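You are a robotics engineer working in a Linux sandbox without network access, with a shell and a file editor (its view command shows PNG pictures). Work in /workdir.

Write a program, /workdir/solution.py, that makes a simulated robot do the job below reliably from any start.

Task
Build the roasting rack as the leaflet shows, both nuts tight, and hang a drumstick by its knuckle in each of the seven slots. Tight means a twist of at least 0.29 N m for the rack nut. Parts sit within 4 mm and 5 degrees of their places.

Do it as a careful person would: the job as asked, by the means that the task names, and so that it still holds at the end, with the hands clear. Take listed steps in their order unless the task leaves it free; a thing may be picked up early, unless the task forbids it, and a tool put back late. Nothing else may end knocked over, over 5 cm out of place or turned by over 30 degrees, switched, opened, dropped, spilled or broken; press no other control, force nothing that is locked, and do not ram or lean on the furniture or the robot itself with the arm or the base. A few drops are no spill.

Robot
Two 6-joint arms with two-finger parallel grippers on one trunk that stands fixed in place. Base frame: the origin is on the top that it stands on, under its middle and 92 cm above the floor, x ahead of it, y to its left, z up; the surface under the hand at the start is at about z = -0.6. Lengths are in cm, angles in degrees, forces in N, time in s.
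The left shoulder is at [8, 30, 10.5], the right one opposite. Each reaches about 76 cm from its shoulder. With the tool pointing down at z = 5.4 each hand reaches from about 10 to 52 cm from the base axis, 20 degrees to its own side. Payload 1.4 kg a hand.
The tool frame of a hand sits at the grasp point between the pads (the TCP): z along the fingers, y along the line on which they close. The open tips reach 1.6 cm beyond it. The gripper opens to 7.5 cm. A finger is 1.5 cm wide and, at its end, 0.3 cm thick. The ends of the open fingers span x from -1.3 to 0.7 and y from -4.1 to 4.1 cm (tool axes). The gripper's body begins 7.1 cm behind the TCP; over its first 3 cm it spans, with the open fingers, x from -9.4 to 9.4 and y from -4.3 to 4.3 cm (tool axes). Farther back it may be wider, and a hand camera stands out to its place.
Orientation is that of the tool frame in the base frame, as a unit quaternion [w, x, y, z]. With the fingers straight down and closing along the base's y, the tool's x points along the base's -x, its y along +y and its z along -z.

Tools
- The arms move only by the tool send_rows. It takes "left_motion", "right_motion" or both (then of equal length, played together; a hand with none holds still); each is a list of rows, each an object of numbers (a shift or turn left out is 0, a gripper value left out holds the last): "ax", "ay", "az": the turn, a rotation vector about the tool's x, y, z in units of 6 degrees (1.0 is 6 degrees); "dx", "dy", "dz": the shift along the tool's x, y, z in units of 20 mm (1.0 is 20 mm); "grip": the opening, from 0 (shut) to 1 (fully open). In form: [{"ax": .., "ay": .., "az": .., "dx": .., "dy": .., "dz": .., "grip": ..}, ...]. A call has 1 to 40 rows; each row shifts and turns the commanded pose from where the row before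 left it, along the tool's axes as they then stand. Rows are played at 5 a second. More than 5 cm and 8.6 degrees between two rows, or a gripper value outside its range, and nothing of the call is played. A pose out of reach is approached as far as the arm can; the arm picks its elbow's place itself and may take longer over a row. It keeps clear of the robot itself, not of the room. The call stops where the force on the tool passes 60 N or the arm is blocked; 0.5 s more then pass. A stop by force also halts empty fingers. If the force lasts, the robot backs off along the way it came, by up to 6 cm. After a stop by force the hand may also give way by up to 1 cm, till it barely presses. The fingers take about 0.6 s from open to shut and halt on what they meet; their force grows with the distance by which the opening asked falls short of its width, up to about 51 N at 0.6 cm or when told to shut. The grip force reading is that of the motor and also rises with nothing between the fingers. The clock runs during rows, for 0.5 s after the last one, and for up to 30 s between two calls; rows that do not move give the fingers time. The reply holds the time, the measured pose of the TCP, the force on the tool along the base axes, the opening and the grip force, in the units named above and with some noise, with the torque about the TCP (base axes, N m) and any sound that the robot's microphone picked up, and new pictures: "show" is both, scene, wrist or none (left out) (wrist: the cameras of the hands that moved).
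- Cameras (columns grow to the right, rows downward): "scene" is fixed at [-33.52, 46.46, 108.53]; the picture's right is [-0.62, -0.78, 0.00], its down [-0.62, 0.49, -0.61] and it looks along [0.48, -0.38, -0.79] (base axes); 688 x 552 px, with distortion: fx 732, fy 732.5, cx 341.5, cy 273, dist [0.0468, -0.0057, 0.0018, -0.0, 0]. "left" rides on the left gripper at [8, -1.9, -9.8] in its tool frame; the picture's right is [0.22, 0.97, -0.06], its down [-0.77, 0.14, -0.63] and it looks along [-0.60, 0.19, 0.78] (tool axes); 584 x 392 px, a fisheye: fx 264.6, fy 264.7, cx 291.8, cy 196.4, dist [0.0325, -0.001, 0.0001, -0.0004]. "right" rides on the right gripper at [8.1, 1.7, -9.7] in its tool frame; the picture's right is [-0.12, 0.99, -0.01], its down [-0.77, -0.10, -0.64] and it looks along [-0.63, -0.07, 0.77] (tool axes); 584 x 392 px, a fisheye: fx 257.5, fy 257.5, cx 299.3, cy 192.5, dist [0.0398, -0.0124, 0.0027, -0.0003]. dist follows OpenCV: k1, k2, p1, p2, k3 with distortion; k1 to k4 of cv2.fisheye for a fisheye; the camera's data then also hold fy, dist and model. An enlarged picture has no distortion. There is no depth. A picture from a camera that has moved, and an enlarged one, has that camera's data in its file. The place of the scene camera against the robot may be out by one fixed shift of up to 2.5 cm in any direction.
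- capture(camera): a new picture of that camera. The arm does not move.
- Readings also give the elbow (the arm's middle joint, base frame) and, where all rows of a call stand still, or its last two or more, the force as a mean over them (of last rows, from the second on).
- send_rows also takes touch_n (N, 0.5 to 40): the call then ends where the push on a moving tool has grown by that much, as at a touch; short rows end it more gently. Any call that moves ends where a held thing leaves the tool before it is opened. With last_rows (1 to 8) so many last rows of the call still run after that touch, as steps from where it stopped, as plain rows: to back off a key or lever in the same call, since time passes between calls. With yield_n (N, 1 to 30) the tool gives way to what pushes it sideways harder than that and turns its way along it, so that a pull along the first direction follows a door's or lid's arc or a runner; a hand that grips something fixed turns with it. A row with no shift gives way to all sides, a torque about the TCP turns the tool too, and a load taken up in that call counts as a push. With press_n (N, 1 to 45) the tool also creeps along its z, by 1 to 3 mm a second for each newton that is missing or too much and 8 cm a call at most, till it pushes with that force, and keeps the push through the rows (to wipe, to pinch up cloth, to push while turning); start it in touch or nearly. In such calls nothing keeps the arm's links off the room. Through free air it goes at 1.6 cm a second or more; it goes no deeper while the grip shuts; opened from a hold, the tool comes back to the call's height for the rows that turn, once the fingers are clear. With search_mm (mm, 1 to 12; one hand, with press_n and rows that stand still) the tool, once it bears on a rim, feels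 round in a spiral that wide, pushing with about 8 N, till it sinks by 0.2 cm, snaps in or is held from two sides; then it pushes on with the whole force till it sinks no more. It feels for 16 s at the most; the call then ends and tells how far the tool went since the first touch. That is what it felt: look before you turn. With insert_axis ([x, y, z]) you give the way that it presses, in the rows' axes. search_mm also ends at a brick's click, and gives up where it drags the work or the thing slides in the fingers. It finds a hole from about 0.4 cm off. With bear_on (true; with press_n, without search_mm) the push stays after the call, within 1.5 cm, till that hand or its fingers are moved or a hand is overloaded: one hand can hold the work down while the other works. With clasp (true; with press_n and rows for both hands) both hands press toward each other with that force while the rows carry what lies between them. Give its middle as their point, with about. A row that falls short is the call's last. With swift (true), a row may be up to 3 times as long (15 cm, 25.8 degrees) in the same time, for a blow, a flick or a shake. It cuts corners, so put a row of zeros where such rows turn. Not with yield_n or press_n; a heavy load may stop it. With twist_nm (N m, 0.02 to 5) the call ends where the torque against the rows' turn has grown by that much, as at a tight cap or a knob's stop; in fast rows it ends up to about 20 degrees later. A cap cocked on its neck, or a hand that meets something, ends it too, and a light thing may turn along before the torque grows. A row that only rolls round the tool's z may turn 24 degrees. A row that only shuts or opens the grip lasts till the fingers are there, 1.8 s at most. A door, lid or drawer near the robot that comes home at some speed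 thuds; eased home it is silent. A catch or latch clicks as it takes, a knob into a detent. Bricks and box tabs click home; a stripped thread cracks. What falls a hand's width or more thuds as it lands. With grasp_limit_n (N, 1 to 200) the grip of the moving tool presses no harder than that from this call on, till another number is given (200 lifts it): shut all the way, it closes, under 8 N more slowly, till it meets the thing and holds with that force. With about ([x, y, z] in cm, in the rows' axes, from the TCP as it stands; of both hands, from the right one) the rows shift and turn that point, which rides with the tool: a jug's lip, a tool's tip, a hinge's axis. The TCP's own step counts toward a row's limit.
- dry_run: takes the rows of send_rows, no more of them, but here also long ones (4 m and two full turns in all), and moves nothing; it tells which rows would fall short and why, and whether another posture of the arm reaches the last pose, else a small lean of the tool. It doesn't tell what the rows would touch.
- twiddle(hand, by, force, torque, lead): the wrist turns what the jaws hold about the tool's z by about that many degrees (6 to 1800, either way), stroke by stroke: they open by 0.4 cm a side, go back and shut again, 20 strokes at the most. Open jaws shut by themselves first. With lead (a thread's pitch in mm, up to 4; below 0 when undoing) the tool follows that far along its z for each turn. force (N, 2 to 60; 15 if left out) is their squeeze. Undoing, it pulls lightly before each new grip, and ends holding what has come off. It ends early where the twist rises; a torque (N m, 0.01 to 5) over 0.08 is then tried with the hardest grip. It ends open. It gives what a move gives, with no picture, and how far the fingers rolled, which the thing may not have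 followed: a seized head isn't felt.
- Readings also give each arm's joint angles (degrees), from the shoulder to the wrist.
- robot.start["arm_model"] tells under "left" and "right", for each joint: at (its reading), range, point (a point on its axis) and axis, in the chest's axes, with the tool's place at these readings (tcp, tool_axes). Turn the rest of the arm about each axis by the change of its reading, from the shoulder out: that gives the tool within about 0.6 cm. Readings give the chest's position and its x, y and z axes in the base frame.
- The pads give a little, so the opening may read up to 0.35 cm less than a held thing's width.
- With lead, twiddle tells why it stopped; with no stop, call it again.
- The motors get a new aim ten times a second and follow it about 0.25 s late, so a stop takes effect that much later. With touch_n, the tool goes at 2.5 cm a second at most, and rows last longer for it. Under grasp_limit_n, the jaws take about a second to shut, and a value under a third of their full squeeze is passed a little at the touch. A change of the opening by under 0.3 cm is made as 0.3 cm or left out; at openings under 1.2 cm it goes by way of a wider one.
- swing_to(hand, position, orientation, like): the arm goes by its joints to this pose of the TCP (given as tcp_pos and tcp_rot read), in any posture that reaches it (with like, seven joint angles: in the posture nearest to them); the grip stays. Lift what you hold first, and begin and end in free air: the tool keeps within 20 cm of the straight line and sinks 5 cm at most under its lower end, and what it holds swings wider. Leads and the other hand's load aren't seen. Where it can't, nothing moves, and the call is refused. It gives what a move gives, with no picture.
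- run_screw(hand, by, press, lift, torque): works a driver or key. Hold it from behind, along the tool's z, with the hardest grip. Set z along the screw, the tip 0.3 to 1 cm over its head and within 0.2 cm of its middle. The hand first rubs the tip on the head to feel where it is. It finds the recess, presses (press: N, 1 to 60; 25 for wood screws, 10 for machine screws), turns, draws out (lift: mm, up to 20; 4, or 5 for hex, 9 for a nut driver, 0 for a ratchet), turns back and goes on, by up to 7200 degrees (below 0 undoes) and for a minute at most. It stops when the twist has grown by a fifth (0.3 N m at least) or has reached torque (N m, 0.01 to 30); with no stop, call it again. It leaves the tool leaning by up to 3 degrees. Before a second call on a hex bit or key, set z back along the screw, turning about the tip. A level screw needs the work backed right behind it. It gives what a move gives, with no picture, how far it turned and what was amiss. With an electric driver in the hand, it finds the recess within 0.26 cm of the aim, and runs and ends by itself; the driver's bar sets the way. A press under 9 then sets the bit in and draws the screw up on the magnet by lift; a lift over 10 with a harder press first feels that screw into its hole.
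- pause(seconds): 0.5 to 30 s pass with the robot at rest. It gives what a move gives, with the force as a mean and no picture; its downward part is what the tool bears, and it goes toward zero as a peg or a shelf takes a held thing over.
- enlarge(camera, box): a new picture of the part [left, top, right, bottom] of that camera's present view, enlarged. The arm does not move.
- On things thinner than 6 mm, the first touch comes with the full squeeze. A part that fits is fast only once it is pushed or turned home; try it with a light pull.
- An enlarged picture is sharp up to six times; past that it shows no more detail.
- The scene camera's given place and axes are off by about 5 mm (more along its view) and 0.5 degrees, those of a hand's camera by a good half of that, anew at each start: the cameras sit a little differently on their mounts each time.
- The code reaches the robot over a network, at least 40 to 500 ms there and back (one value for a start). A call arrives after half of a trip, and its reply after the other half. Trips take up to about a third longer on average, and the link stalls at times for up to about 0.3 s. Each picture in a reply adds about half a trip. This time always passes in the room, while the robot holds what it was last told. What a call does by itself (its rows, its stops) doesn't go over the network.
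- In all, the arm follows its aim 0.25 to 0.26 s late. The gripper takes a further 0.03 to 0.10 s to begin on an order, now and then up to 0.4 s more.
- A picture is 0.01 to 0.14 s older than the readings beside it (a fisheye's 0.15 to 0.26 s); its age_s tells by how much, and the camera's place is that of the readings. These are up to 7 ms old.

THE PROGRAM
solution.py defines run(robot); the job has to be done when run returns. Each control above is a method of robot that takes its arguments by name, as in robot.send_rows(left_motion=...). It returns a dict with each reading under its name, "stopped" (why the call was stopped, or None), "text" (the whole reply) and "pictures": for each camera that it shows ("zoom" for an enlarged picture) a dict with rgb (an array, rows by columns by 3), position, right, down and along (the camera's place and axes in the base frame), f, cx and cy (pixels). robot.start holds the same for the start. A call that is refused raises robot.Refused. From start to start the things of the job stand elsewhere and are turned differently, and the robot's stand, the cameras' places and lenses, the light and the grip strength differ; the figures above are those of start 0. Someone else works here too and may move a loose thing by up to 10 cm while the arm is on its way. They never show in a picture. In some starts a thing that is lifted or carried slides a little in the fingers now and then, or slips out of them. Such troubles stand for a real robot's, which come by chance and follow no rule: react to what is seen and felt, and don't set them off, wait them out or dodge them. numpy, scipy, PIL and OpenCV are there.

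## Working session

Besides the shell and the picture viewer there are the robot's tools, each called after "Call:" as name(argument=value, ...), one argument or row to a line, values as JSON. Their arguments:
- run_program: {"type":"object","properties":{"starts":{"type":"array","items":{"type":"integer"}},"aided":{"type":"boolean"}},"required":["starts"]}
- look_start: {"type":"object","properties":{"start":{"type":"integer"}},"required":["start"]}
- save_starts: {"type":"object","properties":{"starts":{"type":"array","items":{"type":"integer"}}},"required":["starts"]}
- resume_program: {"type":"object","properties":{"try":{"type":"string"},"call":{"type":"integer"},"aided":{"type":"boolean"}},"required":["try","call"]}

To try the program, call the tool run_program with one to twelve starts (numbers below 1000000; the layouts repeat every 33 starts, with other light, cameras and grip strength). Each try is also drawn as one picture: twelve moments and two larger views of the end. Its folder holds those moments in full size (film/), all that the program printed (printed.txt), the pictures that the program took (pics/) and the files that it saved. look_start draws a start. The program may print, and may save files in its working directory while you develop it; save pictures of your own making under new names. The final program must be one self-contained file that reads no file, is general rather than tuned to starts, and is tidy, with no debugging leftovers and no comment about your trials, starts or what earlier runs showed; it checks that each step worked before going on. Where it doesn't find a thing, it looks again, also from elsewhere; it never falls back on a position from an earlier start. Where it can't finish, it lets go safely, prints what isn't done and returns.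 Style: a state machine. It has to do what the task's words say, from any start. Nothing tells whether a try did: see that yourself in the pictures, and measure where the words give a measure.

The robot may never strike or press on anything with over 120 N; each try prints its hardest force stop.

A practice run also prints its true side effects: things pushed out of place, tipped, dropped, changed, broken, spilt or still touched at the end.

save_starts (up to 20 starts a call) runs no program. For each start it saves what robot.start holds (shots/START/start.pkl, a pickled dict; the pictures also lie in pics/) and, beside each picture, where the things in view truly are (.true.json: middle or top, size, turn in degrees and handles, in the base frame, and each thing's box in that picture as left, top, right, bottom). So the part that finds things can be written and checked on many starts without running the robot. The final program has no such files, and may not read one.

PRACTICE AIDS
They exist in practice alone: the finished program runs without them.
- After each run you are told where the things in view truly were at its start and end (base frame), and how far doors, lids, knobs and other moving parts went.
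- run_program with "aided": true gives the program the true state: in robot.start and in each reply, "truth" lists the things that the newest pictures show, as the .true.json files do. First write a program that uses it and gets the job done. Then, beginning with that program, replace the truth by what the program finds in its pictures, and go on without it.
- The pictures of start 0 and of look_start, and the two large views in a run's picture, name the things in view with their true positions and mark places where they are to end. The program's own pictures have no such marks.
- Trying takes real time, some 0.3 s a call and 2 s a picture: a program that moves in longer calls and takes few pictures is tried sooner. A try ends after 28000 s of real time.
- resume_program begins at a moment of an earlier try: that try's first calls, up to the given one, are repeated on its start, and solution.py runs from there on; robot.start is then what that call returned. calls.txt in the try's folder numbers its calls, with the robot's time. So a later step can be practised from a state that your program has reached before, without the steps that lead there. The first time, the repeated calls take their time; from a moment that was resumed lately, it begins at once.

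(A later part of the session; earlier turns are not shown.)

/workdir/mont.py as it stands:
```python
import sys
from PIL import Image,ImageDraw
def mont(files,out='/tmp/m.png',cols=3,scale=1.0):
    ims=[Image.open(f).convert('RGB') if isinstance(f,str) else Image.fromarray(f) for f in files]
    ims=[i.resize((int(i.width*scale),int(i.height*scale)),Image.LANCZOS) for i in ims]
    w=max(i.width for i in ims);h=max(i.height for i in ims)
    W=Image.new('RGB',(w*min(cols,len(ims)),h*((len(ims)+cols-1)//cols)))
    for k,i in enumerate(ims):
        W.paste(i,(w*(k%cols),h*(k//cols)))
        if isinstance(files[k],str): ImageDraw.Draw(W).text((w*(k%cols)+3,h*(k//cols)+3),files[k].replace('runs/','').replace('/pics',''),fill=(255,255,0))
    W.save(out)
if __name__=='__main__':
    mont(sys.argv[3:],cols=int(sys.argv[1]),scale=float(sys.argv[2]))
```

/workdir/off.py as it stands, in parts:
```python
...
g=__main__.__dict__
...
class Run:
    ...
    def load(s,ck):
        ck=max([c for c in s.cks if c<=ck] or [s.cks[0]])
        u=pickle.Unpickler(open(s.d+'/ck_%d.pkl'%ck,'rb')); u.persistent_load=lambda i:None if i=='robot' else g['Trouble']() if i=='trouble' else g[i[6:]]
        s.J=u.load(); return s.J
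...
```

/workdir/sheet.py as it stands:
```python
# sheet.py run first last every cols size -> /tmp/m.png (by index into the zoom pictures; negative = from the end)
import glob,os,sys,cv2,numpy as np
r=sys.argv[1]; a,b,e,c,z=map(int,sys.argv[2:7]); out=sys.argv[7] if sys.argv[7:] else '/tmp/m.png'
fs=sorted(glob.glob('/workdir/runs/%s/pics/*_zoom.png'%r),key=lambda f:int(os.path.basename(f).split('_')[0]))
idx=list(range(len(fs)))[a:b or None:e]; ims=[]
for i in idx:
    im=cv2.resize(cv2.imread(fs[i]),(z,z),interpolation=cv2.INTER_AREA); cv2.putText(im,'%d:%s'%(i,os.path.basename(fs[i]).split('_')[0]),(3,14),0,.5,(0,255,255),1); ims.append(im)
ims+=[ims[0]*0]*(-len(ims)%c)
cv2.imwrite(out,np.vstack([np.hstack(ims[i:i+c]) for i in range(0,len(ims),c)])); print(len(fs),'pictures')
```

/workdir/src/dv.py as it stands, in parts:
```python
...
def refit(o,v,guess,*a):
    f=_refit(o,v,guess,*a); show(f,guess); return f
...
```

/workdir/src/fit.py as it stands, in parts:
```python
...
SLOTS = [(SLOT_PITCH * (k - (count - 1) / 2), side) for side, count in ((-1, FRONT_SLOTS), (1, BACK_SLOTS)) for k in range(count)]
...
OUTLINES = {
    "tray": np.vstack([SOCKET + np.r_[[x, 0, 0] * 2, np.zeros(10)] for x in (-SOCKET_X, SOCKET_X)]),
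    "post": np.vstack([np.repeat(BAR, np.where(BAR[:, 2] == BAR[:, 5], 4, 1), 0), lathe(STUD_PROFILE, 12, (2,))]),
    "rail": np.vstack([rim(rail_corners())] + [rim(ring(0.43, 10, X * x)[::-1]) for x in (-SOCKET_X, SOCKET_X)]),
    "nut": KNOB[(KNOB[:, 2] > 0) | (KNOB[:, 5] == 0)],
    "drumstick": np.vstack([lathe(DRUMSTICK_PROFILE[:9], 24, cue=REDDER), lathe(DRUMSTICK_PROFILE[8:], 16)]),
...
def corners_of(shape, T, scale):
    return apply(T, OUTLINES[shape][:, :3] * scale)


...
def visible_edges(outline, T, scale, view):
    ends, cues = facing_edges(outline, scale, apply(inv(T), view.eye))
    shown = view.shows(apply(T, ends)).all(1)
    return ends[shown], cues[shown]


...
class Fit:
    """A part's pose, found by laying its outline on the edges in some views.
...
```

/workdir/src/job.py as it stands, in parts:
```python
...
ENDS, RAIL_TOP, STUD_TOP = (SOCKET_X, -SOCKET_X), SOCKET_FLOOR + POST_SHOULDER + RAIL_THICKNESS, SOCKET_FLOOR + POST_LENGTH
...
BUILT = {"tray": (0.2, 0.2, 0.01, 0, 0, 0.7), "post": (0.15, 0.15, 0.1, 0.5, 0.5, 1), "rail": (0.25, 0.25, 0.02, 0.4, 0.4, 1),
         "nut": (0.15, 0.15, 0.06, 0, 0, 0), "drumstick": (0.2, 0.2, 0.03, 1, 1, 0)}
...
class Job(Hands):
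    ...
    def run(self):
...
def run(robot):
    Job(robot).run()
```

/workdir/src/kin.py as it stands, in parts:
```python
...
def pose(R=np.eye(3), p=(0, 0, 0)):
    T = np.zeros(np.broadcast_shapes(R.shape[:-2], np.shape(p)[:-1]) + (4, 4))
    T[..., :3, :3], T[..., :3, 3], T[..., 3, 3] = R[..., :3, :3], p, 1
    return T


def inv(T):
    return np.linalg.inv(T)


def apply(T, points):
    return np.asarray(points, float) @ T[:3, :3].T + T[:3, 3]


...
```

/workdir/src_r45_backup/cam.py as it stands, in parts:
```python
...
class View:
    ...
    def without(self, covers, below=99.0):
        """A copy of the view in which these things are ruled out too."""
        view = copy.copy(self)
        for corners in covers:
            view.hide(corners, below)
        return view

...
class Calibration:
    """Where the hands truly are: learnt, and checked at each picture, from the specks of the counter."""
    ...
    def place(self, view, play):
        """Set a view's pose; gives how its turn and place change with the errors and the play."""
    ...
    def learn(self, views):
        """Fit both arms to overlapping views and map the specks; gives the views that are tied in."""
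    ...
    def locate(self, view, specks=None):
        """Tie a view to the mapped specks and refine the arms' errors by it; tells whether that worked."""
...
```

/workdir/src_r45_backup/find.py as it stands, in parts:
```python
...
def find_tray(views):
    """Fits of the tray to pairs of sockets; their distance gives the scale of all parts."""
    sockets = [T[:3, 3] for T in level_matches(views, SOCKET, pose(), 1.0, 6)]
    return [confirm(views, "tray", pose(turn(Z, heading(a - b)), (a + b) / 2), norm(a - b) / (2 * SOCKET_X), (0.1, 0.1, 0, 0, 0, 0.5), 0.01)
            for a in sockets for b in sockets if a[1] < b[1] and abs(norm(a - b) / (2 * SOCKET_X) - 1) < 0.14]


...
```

View /tmp/m.png

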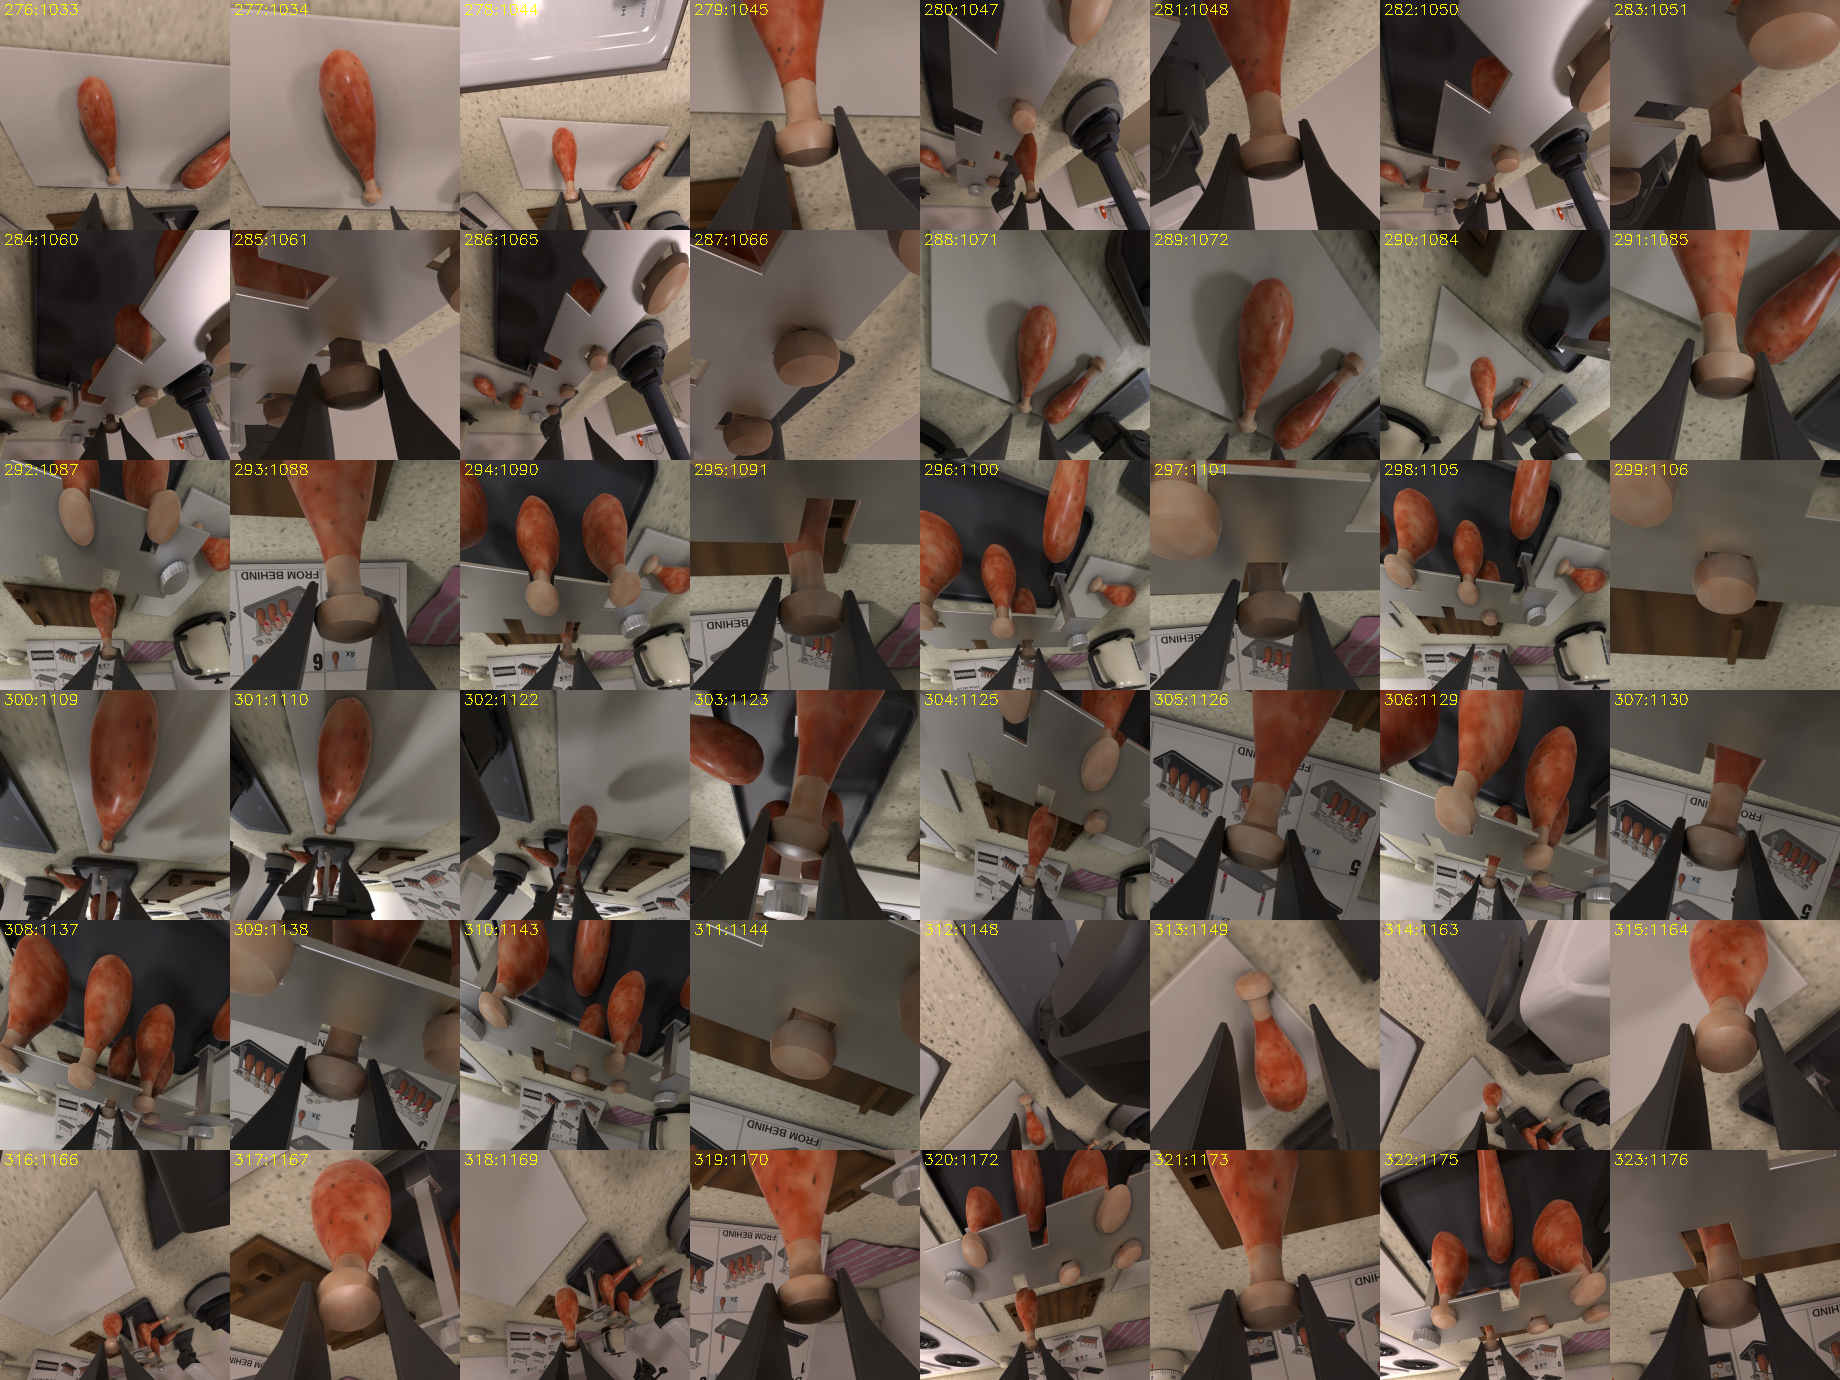

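Call:
save_starts(
  starts=[198,205,214],
)

```text
shots/198: start.pkl, pics/000_scene.true.json, pics/000_right.true.json, pics/000_left.true.json
shots/205: start.pkl, pics/000_scene.true.json, pics/000_right.true.json, pics/000_left.true.json
shots/214: start.pkl, pics/000_scene.true.json, pics/000_right.true.json, pics/000_left.true.json
```

```bash
cd /workdir && cat rl2.py; cat gl.py; cat runs/046_start198/pics/1100_zoom.json; sed -n '/def scan/,/def look_round/p' src/job.py
```

```text
# rail's y (cm, + = back) relative to the tray as last measured by rack_lean; at hangs (h) and checks (c)
import sys,re,glob,numpy as np
for d in sorted(sum([glob.glob('runs/'+g) for g in sys.argv[1:]],[])):
    t=open(d+'/out.txt').read()
    L=list(re.finditer(r'\[(\d+)\] lean \[(.*?)\] \[.*?\] \S+ \[(.*?)\]',t))
    if 'hung' not in t or not L: continue
    A=lambda s:np.array(s.split(),float)
    F=[(int(m[1]),A(m[2])) for m in re.finditer(r'\[(\d+)\] +fit\d+ rail \[(.*?)\]',t)]
    c0=int(L[-1][1]); lean=A(L[-1][2])[1]; p0=[p for c,p in F if c<=c0][-1]
    ev=sorted([(int(m[1]),'h') for m in re.finditer(r'\[(\d+)\] held',t)]+list({(int(m[1]),'c') for m in re.finditer(r'\[(\d+)\] seen nut',t) if int(m[1])>c0}))
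    print(d[5:],'%.2f |'%lean,' '.join('%s%.2f'%(k,lean+([p for c,p in F if c<=h][-1]-p0)[0]) for h,k in ev))
import sys,glob,re,numpy as np
np.set_printoptions(precision=2,suppress=True,linewidth=200)
num=lambda s:[float(x) for x in re.findall(r'-?\d+\.?\d*(?:e-?\d+)?',s)]
for g in sys.argv[1:]:
  for d in sorted(glob.glob('runs/'+g)):
    L=open(d+'/out.txt').read().split('\n')
    le=[num(l) for l in L if '] lean ' in l]; ro=[num(l) for l in L if '] rocked' in l]
    h={}; s={}
    for l in L:
        if '] hung' in l: v=num(l); h.setdefault(tuple(v[1:3]),v[4])
        if '] slant' in l and len(h)==7: v=num(l); s.setdefault(tuple(v[1:3]),v)
    if not s: continue
    fr=sorted(k for k in s if k[1]<0)
    print(d[5:8],d[14:],'lean',[(v[2],v[3]) for v in le],'rock',[(v[2],v[4]) for v in ro[::2]],'tilt %.1f'%np.median([v[6] for v in s.values()]),'glide',np.array([-(s[k][4]-1.88-h[k]) for k in fr]),'cock',sum(abs(v[5])>4 for v in s.values()))
{"position": [9.2, 6.91, 20.8], "right": [-0.2458, 0.9579, 0.1484], "down": [0.3569, -0.0529, 0.9327], "along": [0.9013, 0.2822, -0.3289], "f": 266.2, "cx": 291.8, "cy": 517.9, "age_s": 0.241}    def scan(self):
        views = []
        for arm in self.arms[::-1]:
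            for q in self.outlooks(arm) + self.room.random.normal(0, 3 * min(self.searches, 2), SURVEY.shape) * (1, 0, 0, 0, 0, 0):
                arm.sweep([q])
                views.append(arm.picture(*WIDE))
            arm.sweep([self.outlooks(arm)[0]])
        return views

    def survey(self):
        """Calibrate the arms on the counter, and find the parts and the tall things around them."""
        views = self.calibration.learn(self.scan())
        tray = max(find_tray(views), key=lambda f: f.merit, default=None)
        if tray is None or tray.support < 0.7:
            self.searches += 1
            return "survey" if self.searches < 3 else "finish"
        self.scale, self.tray = tray.scale, Part("tray", tray.T, tray.scale)
        self.tray.seat = 0
        self.room.parts.append(self.tray)
        self.room.missing = [Part(kind, self.tray.at(0, 14, 0), self.scale) for kind, count in COUNTS.items() for _ in range(count)]
        self.rail = self.room.missing[0]
        self.adopt(views, "rail")
        self.adopt(views, "drumstick")
        self.room.chart(views)
        self.room.fence()
        self.room.choose_rests()
        views += self.look_round(self.tray.at(0, 14, 6)[:3, 3])
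        self.adopt(views, "post")
        self.adopt(views, "nut")
        for part in self.room.missing:
            part.T = [part, *self.room.all(part.kind)][-1].T
        return "choose"

    def look_round(self, centre, reach=32, margin=17):
```

```bash
cd /workdir && cat > fl.py <<'E'
# offline measurement for tries of the final build: F=Final(run); F.view(i)
from off import *
import json,sys
g['show']=lambda *a:None
class Final:
    def __init__(s,run):
        n=run.split('start')[1]; s.C=Calibration(pickle.load(open('shots/%s/start.pkl'%n,'rb')))
        s.fs=sorted(glob.glob('runs/%s/pics/*_zoom.png'%run),key=lambda f:int(os.path.basename(f).split('_')[0]))
        s.js=[json.load(open(f[:-3]+'json')) for f in s.fs]; key=lambda j:(j['f'],j['cx'],j['cy'])
        s.wide={key(s.js[0]):'right',key(s.js[10]):'left'}; s.hand=[s.wide.get(key(j)) for j in s.js]
        vs=s.C.learn([s.raw(i) for i in range(20)])
        t=max(find_tray(vs),key=lambda f:f.merit); s.tray,s.s=t.T,t.scale
    def raw(s,i):
        h=s.hand[i] or s.hand[i-1]
        return s.C.view(dict(s.js[i],rgb=np.array(Image.open(s.fs[i]).convert('RGB'))),h,2.6)
    def view(s,i):
        v=s.raw(i)
        if s.hand[i]: s.C.locate(v)
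        else: w=s.view(i-1); s.C.place(v,w.play); v.doubt=w.doubt
        return v
if __name__=='__main__':
    F=Final(sys.argv[1]); s=F.s; print('tray',F.tray[:3,3],s); T=F.tray
    for i in range(int(sys.argv[2]),int(sys.argv[3])):
        if not F.hand[i]: continue
        vs=[F.view(i)]+([F.view(i+1)] if not F.hand[i+1] else [])
        R=T@pose(p=RAIL_TOP*s*Z); r=refit(OUTLINES['rail'],vs,R,s,pose(p=R[:3,3]),(.25,.25,.02,.4,.4,1))
        n=sum(len(visible_edges(OUTLINES['rail'],r.T,s,v)[0]) for v in vs)
        if r.support<.5 or n<50: continue
        t=refit(OUTLINES['tray'],[v.without([corners_of('rail',r.T,s)]) for v in vs],T,s,pose(p=T[:3,3]),BUILT['tray'])
        ks=[]
        for x,side in SLOTS:
            K=r.T@pose(p=np.array([x,side*2.2,0])*s); k=Fit(OUTLINES['knuckle'],vs,K,s,K,(.08,.4,.01,0,0,0))
            ks.append('%5.2f'%(apply(inv(r.T),k.T[:3,3])[1]/s) if k.support>.65 else '     ')
        print(i,os.path.basename(F.fs[i])[:4],F.hand[i][0],'L' if vs[0].doubt<.1 else '-','rail',(inv(T)@r.T)[:2,3],'%.2f'%r.support,'tray',(inv(T)@t.T)[:2,3],'%.2f'%t.support,*ks,flush=True)
E
timeout 550 python fl.py 046_start198 222 330
```

```text
tray [19.98  3.82 -0.  ] 0.9744121066900381
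223 882_ l L rail [ 0.03 -0.23] 0.86 tray [-0.  0.] 0.00                                          
225 885_ l L rail [-0.01 -0.3 ] 0.77 tray [-0.01 -0.01] 0.72                                          
227 888_ l L rail [-0.01 -0.21] 0.79 tray [-0.  0.] 0.00                                          
229 891_ l L rail [ 0.02 -0.17] 0.73 tray [ 0.02 -0.01] 0.71                                          
231 894_ l L rail [-0.05 -0.33] 0.63 tray [-0.17 -0.02] 0.55                                          
233 900_ r L rail [ 0.04 -0.19] 0.81 tray [ 0.03 -0.01] 0.73                                          
235 903_ r L rail [ 0.03 -0.23] 0.83 tray [ 0.01 -0.01] 0.74                                          
236 915_ r L rail [ 0.05 -0.04] 0.76 tray [0.05 0.01] 0.75                                          
238 918_ r L rail [ 0.05 -0.15] 0.72 tray [0.04 0.04] 0.74                                          
244 941_ r L rail [-0.1   0.07] 0.61 tray [-0.02 -0.02] 0.72                                          
246 944_ r L rail [-0.02  0.05] 0.62 tray [-0.02  0.02] 0.69                                          
248 953_ r L rail [-0.01  0.03] 0.70 tray [0.02 0.01] 0.74                                          
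250 958_ r L rail [ 0.02 -0.12] 0.67 tray [-0.    0.03] 0.73                   -1.94                  
256 977_ l L rail [0.07 0.  ] 0.65 tray [-0.02  0.  ] 0.52                   -2.04  1.42            
258 980_ l L rail [ 0.01 -0.05] 0.62 tray [-0.02  0.04] 0.59                   -2.06                  
260 987_ l L rail [ 0.02 -0.08] 0.79 tray [ 0.01 -0.01] 0.37                                          
262 992_ l L rail [-0.   -0.11] 0.67 tray [-0.01  0.01] 0.45 -1.69             -1.98                  
268 1015 r L rail [ 0.03 -0.05] 0.60 tray [-0.    0.09] 0.49             -2.08 -2.03                  
270 1018 r L rail [ 0.1 -0.1] 0.53 tray [-0.01 -0.  ] 0.34                   -2.00                  
272 1024 r L rail [ 0.03 -0.14] 0.65 tray [-0.    0.04] 0.48 -1.56             -1.97                  
274 1029 r L rail [ 0.03 -0.1 ] 0.62 tray [-0.01 -0.  ] 0.38 -1.70       -1.67 -2.02                  
280 1047 r L rail [0.05 0.01] 0.73 tray [-0.  0.] 0.00 -2.02       -1.92 -2.04                  
282 1050 r - rail [0.31 0.06] 0.51 tray [-0.  0.] 0.00 -2.08             -2.02                  
284 1060 r L rail [0.04 0.24] 0.60 tray [0.05 0.08] 0.78 -2.35       -2.05 -2.12                  
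286 1065 r L rail [0.06 0.06] 0.69 tray [0.07 0.07] 0.77 -2.16 -1.78 -2.04 -2.11                  
292 1087 l L rail [ 0.03 -0.06] 0.71 tray [0.01 0.36] 0.33 -2.99 -1.83                              
294 1090 l L rail [-0.05 -0.17] 0.62 tray [ 0.14 -0.16] 0.17 -3.09 -1.87                              
296 1100 l L rail [ 0.02 -0.02] 0.75 tray [0.03 0.02] 0.74       -1.85 -3.07                        
298 1105 l L rail [ 0.   -0.07] 0.65 tray [0.   0.03] 0.74       -1.79 -3.06        1.68            
304 1125 l L rail [ 0.04 -0.04] 0.78 tray [-0.  0.] 0.00       -1.86 -3.06        1.66            
306 1129 l - rail [ 0.11 -0.1 ] 0.75 tray [ 0.15 -0.58] 0.60       -1.87 -3.12        1.62            
308 1137 l L rail [-0.04 -0.04] 0.68 tray [-0.04 -0.05] 0.41       -1.89 -3.13 -2.23  1.69            
310 1143 l L rail [-0.02  0.03] 0.69 tray [-0.08 -0.46] 0.62       -1.87       -2.13  1.71  1.98      
316 1166 r L rail [ 0.34 -0.07] 0.51 tray [ 0.29 -0.11] 0.38       -1.80       -1.95        1.87      
318 1169 r L rail [ 0.38 -0.14] 0.60 tray [0.09 0.08] 0.41       -1.72                    1.97      
320 1172 r L rail [-0.   -0.03] 0.65 tray [-0.02  0.02] 0.43       -1.75       -2.07  1.74  2.03      
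322 1175 r - rail [-0.05 -0.04] 0.73 tray [-0.07 -0.05] 0.40       -1.87       -2.11  1.59  1.94      
324 1182 r L rail [0.02 0.01] 0.69 tray [0.01 0.01] 0.55       -1.87       -2.18  1.64  2.02  3.20
326 1187 r L rail [0.01 0.05] 0.65 tray [0.02 0.03] 0.63 -1.92 -1.87       -2.18  1.65  1.99  2.33
328 1190 r L rail [ 0.07 -0.08] 0.64 tray [0.03 0.02] 0.72       -1.71 -2.53        1.71  2.05  2.39
```

```bash
cd /workdir && python rl2.py '03[89]_*' '04[012]_*'; python gl.py '039_*' '04[012]_*'
```

```text
038_start109 0.13 | h0.06 h0.07 h-0.18 h0.05 h-0.06 h-0.24 h-0.33 c-0.13
038_start113 0.13 | h-0.04 h0.06 h-0.04 h-0.07 h-0.10 h-0.06 h-0.10 c-0.04 h-0.04 c-0.02
038_start115 0.07 | h0.19 h-0.26 h-0.06 h0.26 h-0.02 h-0.05 h-0.14 c-0.06
038_start120 0.11 | h0.12 h0.16 h0.01 h0.02 h0.06 h-0.05 h0.07 c-0.03
038_start125 -0.05 | h-0.33 h-0.35 h-0.40 h-0.76 h-0.25 h-0.31 h-0.23 c0.01 h0.01 c0.01
038_start127 -0.08 | h-0.39 h-0.19 h-0.07 h-0.23 h-0.17 h-0.13 h-0.11 c-0.24 h-0.24 c-0.13
038_start131 0.05 | h0.12 h0.30 h0.27 h-0.01 h0.13 h-0.02 h-0.19 c-0.12
038_start134 -0.00 | h-0.11 h-0.14 h0.03 h0.11 h-0.05 h-0.09 h-0.12 c-0.04
038_start136 -0.12 | h-0.17 h-0.37 h-0.25 h-0.44 h-0.25 h-0.18 h-0.01 c-0.08 h-0.08 c-0.06 h-0.06 c-0.10 h-0.10 c-0.08 c-0.12 h-0.12 c-0.10
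039_start107 -0.16 | h-0.45 h-0.25 h-0.25 h-0.27 c-0.24 c-0.26 h-0.25 h-0.27 h-0.05 c-0.26 c-0.25 c-0.23 c-0.20 c-0.12
039_start108 0.06 | h-0.11 h-0.17 h-0.33 h-0.10 c-0.04 c-0.09 h-0.21 h-0.17 h-0.20 c-0.08 c-0.01 c-0.04 c-0.03 c-0.01 c0.00
039_start110 -0.06 | h0.09 h0.07 h-0.06 h-0.13 c-0.19 c-0.36 c-0.34 c-0.35 c-0.36 c-0.38 c-0.36 c-0.27 c-0.31 h-0.53 c-0.35
039_start111 -0.16 | h-0.33 h-0.45 h-0.23 h-0.13 c-0.14 h-0.36 h-0.17 h-0.04 c-0.17 c-0.16 c-0.13 c-0.11 c-0.12 c-0.13 c-0.14
039_start112 0.09 | h0.20 h0.21 h0.08 h0.13 c-0.01 c-0.03 h-0.01 h-0.07 h-0.12 c0.02 c0.04 c0.03 c-0.11 c0.07
039_start114 -0.29 | h-0.48 h-0.50 h-0.63 h-0.62 c-0.43 h-0.48 h-0.45 h-0.66 c-0.34
039_start121 0.03 | h-0.16 h-0.02 h-0.05 h-0.09 c-0.07 c-0.26 c-0.24 c-0.25 c-0.14 h0.13 c-0.19
039_start135 -0.19 | h-0.12 h-0.37 h-0.31 h-0.27 c-0.12 c-0.13 c-0.26 c-0.27 c-0.32 c-0.32 c-0.30 c-0.28 c-0.30 c-0.25 c-0.31 h-0.23 h-0.19 h-0.41 c-0.28 c-0.25 c-0.23 c-0.24 c-0.31 c-0.26 c-0.25 c-0.24 c-0.20
039_start139 -0.22 | h-0.51 c-0.15 h-0.08 h0.05 h-0.24 c-0.28 c-0.30 h-0.36 h-0.39 h-0.29 c-0.09 c-0.13 c-0.10 c-0.11 c-0.13 c-0.12 c-0.13 c-0.13 c-0.10 c-0.11 c-0.13 c-0.11
041_start147 -0.13 | h0.05 h-0.33 h-0.31 h-0.62 h-0.34 h-0.13 h-0.41 c-0.04 c-0.02 c-0.03 c-0.01 c-0.04 c-0.04 c-0.03
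041_start150 -0.09 | h-0.05 h-0.06 h-0.11 c-0.19 h-0.32 h-0.23 h-0.19 h-0.12 c-0.05
041_start151 -0.02 | h-0.08 h-0.15 h-0.15 h-0.21 h-0.13 h-0.19 c-0.09 h-0.16 c-0.07 c-0.01
041_start152 -0.03 | h-0.30 h0.11 h-0.31 h-0.12 h-0.29 h-0.07 h-0.17 c-0.08 c-0.24 c-0.04
041_start155 -0.08 | h-0.30 h-0.12 h-0.48 h-0.23 h-0.31 h-0.30 h-0.09 c0.00 c-0.05 c-0.04
041_start156 -0.14 | h-0.21 h-0.20 h-0.29 h-0.07 h-0.29 h-0.12 h-0.13 c-0.07 c-0.09
041_start157 0.07 | h-0.17 h0.12 h0.04 h-0.03 h-0.01 h0.11 h0.06 c0.02 c-0.06 c-0.04
041_start159 0.05 | h-0.06 h-0.11 h-0.28 h-0.20 h-0.14 h-0.07 h-0.18 c-0.06 c0.04
041_start162 -0.16 | h-0.11 h-0.30 h-0.43 h-0.46 h-0.30 h-0.36 h-0.37 c-0.20 c-0.20
041_start164 0.05 | h-0.34 h-0.19 h-0.26 h-0.49 h-0.26 h-0.27 h-0.39 c-0.10 c-0.10
042_start165 -0.16 | h-0.46 h-0.22 h-0.39 h-0.47 h-0.17 h-0.16 h0.03 c-0.13 c-0.09 c-0.10
042_start166 0.02 | h-0.17 h-0.06 h-0.18 h-0.03 h-0.10 h0.14 h0.12 c0.01 c0.02 c0.03
042_start171 -0.19 | h-0.46 h-0.28 h-0.50 h-0.37 h-0.25 h-0.15 h-0.25 c-0.23 c-0.18 c-0.21 c-0.19 c-0.22
042_start172 -0.13 | h-0.45 h-0.51 h-0.52 h-0.70 h-0.48 h-0.33 h-0.20 c-0.39 c-0.42 c-0.40 c-0.42 c-0.42 c-0.02 h-0.29 h-0.21 c-0.05
042_start176 0.03 | h0.27 h0.40 h0.23 h-0.00 h-0.10 h-0.01 h0.01 c-0.05 c-0.12 c-0.11
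042_start177 -0.09 | h-0.46 h-0.34 h-0.05 h-0.06 h-0.08 h-0.07 h-0.05 c-0.08 c-0.10
042_start181 0.00 | h-0.02 h-0.12 h-0.17 h-0.09 h-0.06 h-0.06 h-0.23 c-0.01
042_start182 0.12 | h0.00 h0.02 h0.23 h0.00 h-0.07 h-0.19 h0.06 c-0.15 c-0.04
042_start196 -0.17 | h-0.16 h-0.15 h-0.22 h-0.33 h-0.24 h-0.29 h-0.22 c-0.10 c-0.06
039 107 lean [(-0.29, 2.79), (-0.16, 1.74)] rock [(0.61, -2.6)] tilt -0.2 glide [ 0.11  0.1  -0.12  0.05] cock 0
039 108 lean [(-0.2, 2.14), (0.06, 1.04)] rock [(0.57, -2.1)] tilt -0.0 glide [ 0.2   0.19 -0.43 -0.07] cock 0
039 111 lean [(-0.15, 1.57), (-0.16, 1.79)] rock [(0.38, -4.0)] tilt 0.0 glide [ 0.29  0.39 -0.03  0.1 ] cock 0
039 112 lean [(-0.19, 2.76), (0.09, 1.87)] rock [(0.52, -3.2)] tilt -0.1 glide [-0.16 -0.06 -0.29 -0.21] cock 0
039 114 lean [(-0.12, 1.07), (-0.29, 0.95), (-0.24, 0.78), (-0.25, 0.22), (-0.29, 0.67)] rock [(0.49, -1.0), (0.67, -0.9)] tilt 0.8 glide [0.41 0.19 0.74] cock 0
039 139 lean [(-0.13, 1.9), (-0.22, 1.73)] rock [(0.49, -4.1)] tilt -0.6 glide [-0.07  0.41  0.34 -0.17] cock 0
041 147 lean [(-0.05, 1.25), (-0.13, 1.67)] rock [(0.68, -3.3)] tilt -0.3 glide [ 0.19 -0.35  0.27  0.37] cock 0
041 150 lean [(0.02, 0.77), (-0.09, 1.42)] rock [(0.49, -2.7)] tilt -0.4 glide [-0.07 -0.13 -0.1   0.16] cock 0
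041 151 lean [(-0.15, 2.23), (-0.02, 1.8)] rock [(0.39, -4.7)] tilt -0.3 glide [0.07 0.05 0.26 0.18] cock 0
041 152 lean [(-0.16, 2.54), (-0.03, 2.18)] rock [(0.5, -2.8)] tilt -0.0 glide [-0.01 -0.08  0.39  0.04] cock 0
041 155 lean [(-0.06, 1.96), (-0.08, 1.73)] rock [(0.59, -1.8)] tilt 0.1 glide [ 0.13 -0.03  0.08  0.08] cock 1
041 156 lean [(-0.11, 2.14), (-0.14, 2.2)] rock [(0.51, -2.4)] tilt -0.2 glide [-0.18  0.24  0.27  0.18] cock 0
041 157 lean [(-0.28, 2.74), (0.07, 1.71)] rock [(0.47, -2.2)] tilt -0.3 glide [ 0.31 -0.06 -0.05 -0.08] cock 0
041 159 lean [(-0.35, 2.95), (0.05, 1.66)] rock [(0.65, -1.2)] tilt -0.1 glide [0.19 0.06 0.42 0.17] cock 0
041 162 lean [(-0.17, 2.09), (-0.16, 2.33)] rock [(0.57, -2.2)] tilt -0.6 glide [-0.11  0.06  0.23  0.08] cock 0
041 164 lean [(-0.03, 2.29), (0.05, 1.86)] rock [(0.39, -2.6)] tilt 0.4 glide [0.28 0.22 0.22 0.37] cock 1
042 165 lean [(-0.29, 2.67), (-0.16, 2.24)] rock [(0.72, -1.6)] tilt -0.0 glide [0.48 0.26 0.19 0.36] cock 1
042 166 lean [(-0.27, 3.03), (0.02, 2.16)] rock [(0.59, -4.2)] tilt 0.1 glide [0.12 0.35 0.06 0.09] cock 2
042 171 lean [(-0.14, 1.87), (-0.19, 1.9)] rock [(0.48, -2.6)] tilt 0.1 glide [ 0.08 -0.01  0.17  0.3 ] cock 0
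042 172 lean [(-0.12, 1.58), (-0.13, 1.11)] rock [(0.51, -2.9)] tilt 0.4 glide [0.82 0.38 0.28 0.77] cock 2
042 176 lean [(-0.44, 2.94), (0.03, 1.79)] rock [(0.78, -3.1)] tilt -0.6 glide [-0.25 -0.54 -0.06 -0.18] cock 0
042 177 lean [(-0.08, 2.09), (-0.09, 1.64)] rock [(0.36, -3.0)] tilt -0.1 glide [ 0.36  0.46  0.12 -0.02] cock 1
042 181 lean [(-0.21, 2.14), (0.0, 1.93)] rock [(0.66, -3.1)] tilt 0.1 glide [-0.    0.17  0.27  0.07] cock 0
042 182 lean [(-0.36, 3.12), (0.12, 1.62)] rock [(0.83, -2.4)] tilt 0.3 glide [-0.03 -0.21  0.2   0.02] cock 0
042 196 lean [(-0.31, 3.16), (-0.17, 2.83)] rock [(0.75, -2.4)] tilt -0.2 glide [-0.06  0.03  0.16  0.47] cock 0
```

```bash
cd /workdir; python sheet.py 046_start198 374 414 1 8 230; sed -n '/def look_round/,/def choose/p' src/job.py
```

```text
432 pictures
    def look_round(self, centre, reach=32, margin=17):
        sides = turn(Z, self.room.random.uniform(0, 120) + np.arange(3) * 120) @ (0.6, 0, 1)
        return [view for side in sides for view in self.inspect(centre, side, reach, margin)]

    def adopt(self, views, kind, near=None):
        """Give the missing parts of a kind the best free places at which the views show one; strayed ones are sought near a point."""
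        def credit(fit):
            place = fit.T[:3, 3]
            doubt = 0.1 * sum(norm(place - mirage) < 1.5 for mirage in self.mirages)
            if kind in ("post", "nut"):
                doubt += 0.006 * max(min(norm(place[:2] - part.T[:2, 3]) for part in wanted) - 15, 0)
            if near is not None:
                doubt += norm((place - near)[:2]) > 25 or self.room.to_surroundings(place[None], 0)[0] < 0.3
            return fit.merit - doubt

        wanted = [p for p in self.room.missing if p.kind == kind]
        if kind == "tray":
            fits = [f for f in find_tray(views) if abs(f.scale / self.scale - 1) < 0.015 and norm((f.T - self.tray.T)[:3, 3]) < 12]
        else:
            fallen = near is not None and (kind != "drumstick" or self.searches > 2 or any(p.homes for p in wanted))
            fits = find(views, kind, self.scale, COUNTS[kind] + 5, fallen)
        for fit in sorted(fits, key=credit, reverse=True): P('cand', kind, fit.T[:3, 3], fit.T[:3, 2], float(fit.merit), fit.support, float(credit(fit)))
        for fit in sorted([f for f in fits if f.support > 0.55 and credit(f) > 0.25], key=credit, reverse=True):
            if wanted and (kind == "tray" or self.room.overlap(wanted[0], fit.T, [self.tray] * (fit.support > 0.8)) < 0.45):
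                part = wanted.pop(0)
                if kind == "tray":
                    self.move_rack(fit.T @ inv(part.T))
                part.T = fit.T
                if kind in ("post", "nut") and part.upright():
                    part.T[2, 3] = self.floor_under(part.T[:3, 3])
                self.room.missing.remove(part)
                self.room.parts.append(part)
                P('adopt', kind, fit.T[:3, 3], fit.T[:3, 2], float(fit.merit), fit.support)
        self.room.fence()

    def in_tray(self, point):
        return (abs(apply(inv(self.tray.T), point)[:2]) < TRAY_HALF * self.scale).all()

    def floor_under(self, point):
        """The height of what a thing stands on: the tray, the parts' board or the counter."""
        return self.scale * (TRAY_FLOOR if self.in_tray(point) else BOARD * (point[2] > 0.25))

    def search(self):
        """Look for a missing part: where it was last, then at ever other places round the tray."""
        part, self.searches = self.room.missing[0], self.searches + 1
        if self.searches > MOST_SEARCHES:
            return "finish"
        places = [self.tray.at(*spot, 0) for spot in ((22, 6), (-22, 6), (0, 14), (0, -8))]
        places = [part.T, *sorted(places, key=lambda T: norm((T - part.T)[:2, 3])), part.T]
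        centre = places[self.searches - 1][:3, 3] * (1, 1, 0) + 3 * Z
        views = self.look_round(centre)
        if part.kind != "drumstick" or not self.find_hanging(part, views):
            self.adopt(self.past_rack(views), part.kind, centre)
        if part not in self.room.missing:
            self.searches = 0
        return "choose"

    def find_hanging(self, part, views):
        """Tell whether a missing drumstick has come to hang in a free slot."""
        for part.seat in self.free_seats("drumstick", SLOTS) if self.straight else []:
            fit = confirm(views, "knuckle", self.place_of(part), self.scale, (0.3, 0.3, 0.1, 1, 1, 0))
            P('hanging?', part.seat, fit.support)
            if fit.support > 0.68:
                part.T = fit.T
                self.room.missing.remove(part)
                self.room.parts.append(part)
                return True
        part.seat = None
        return False

    def choose(self):
```

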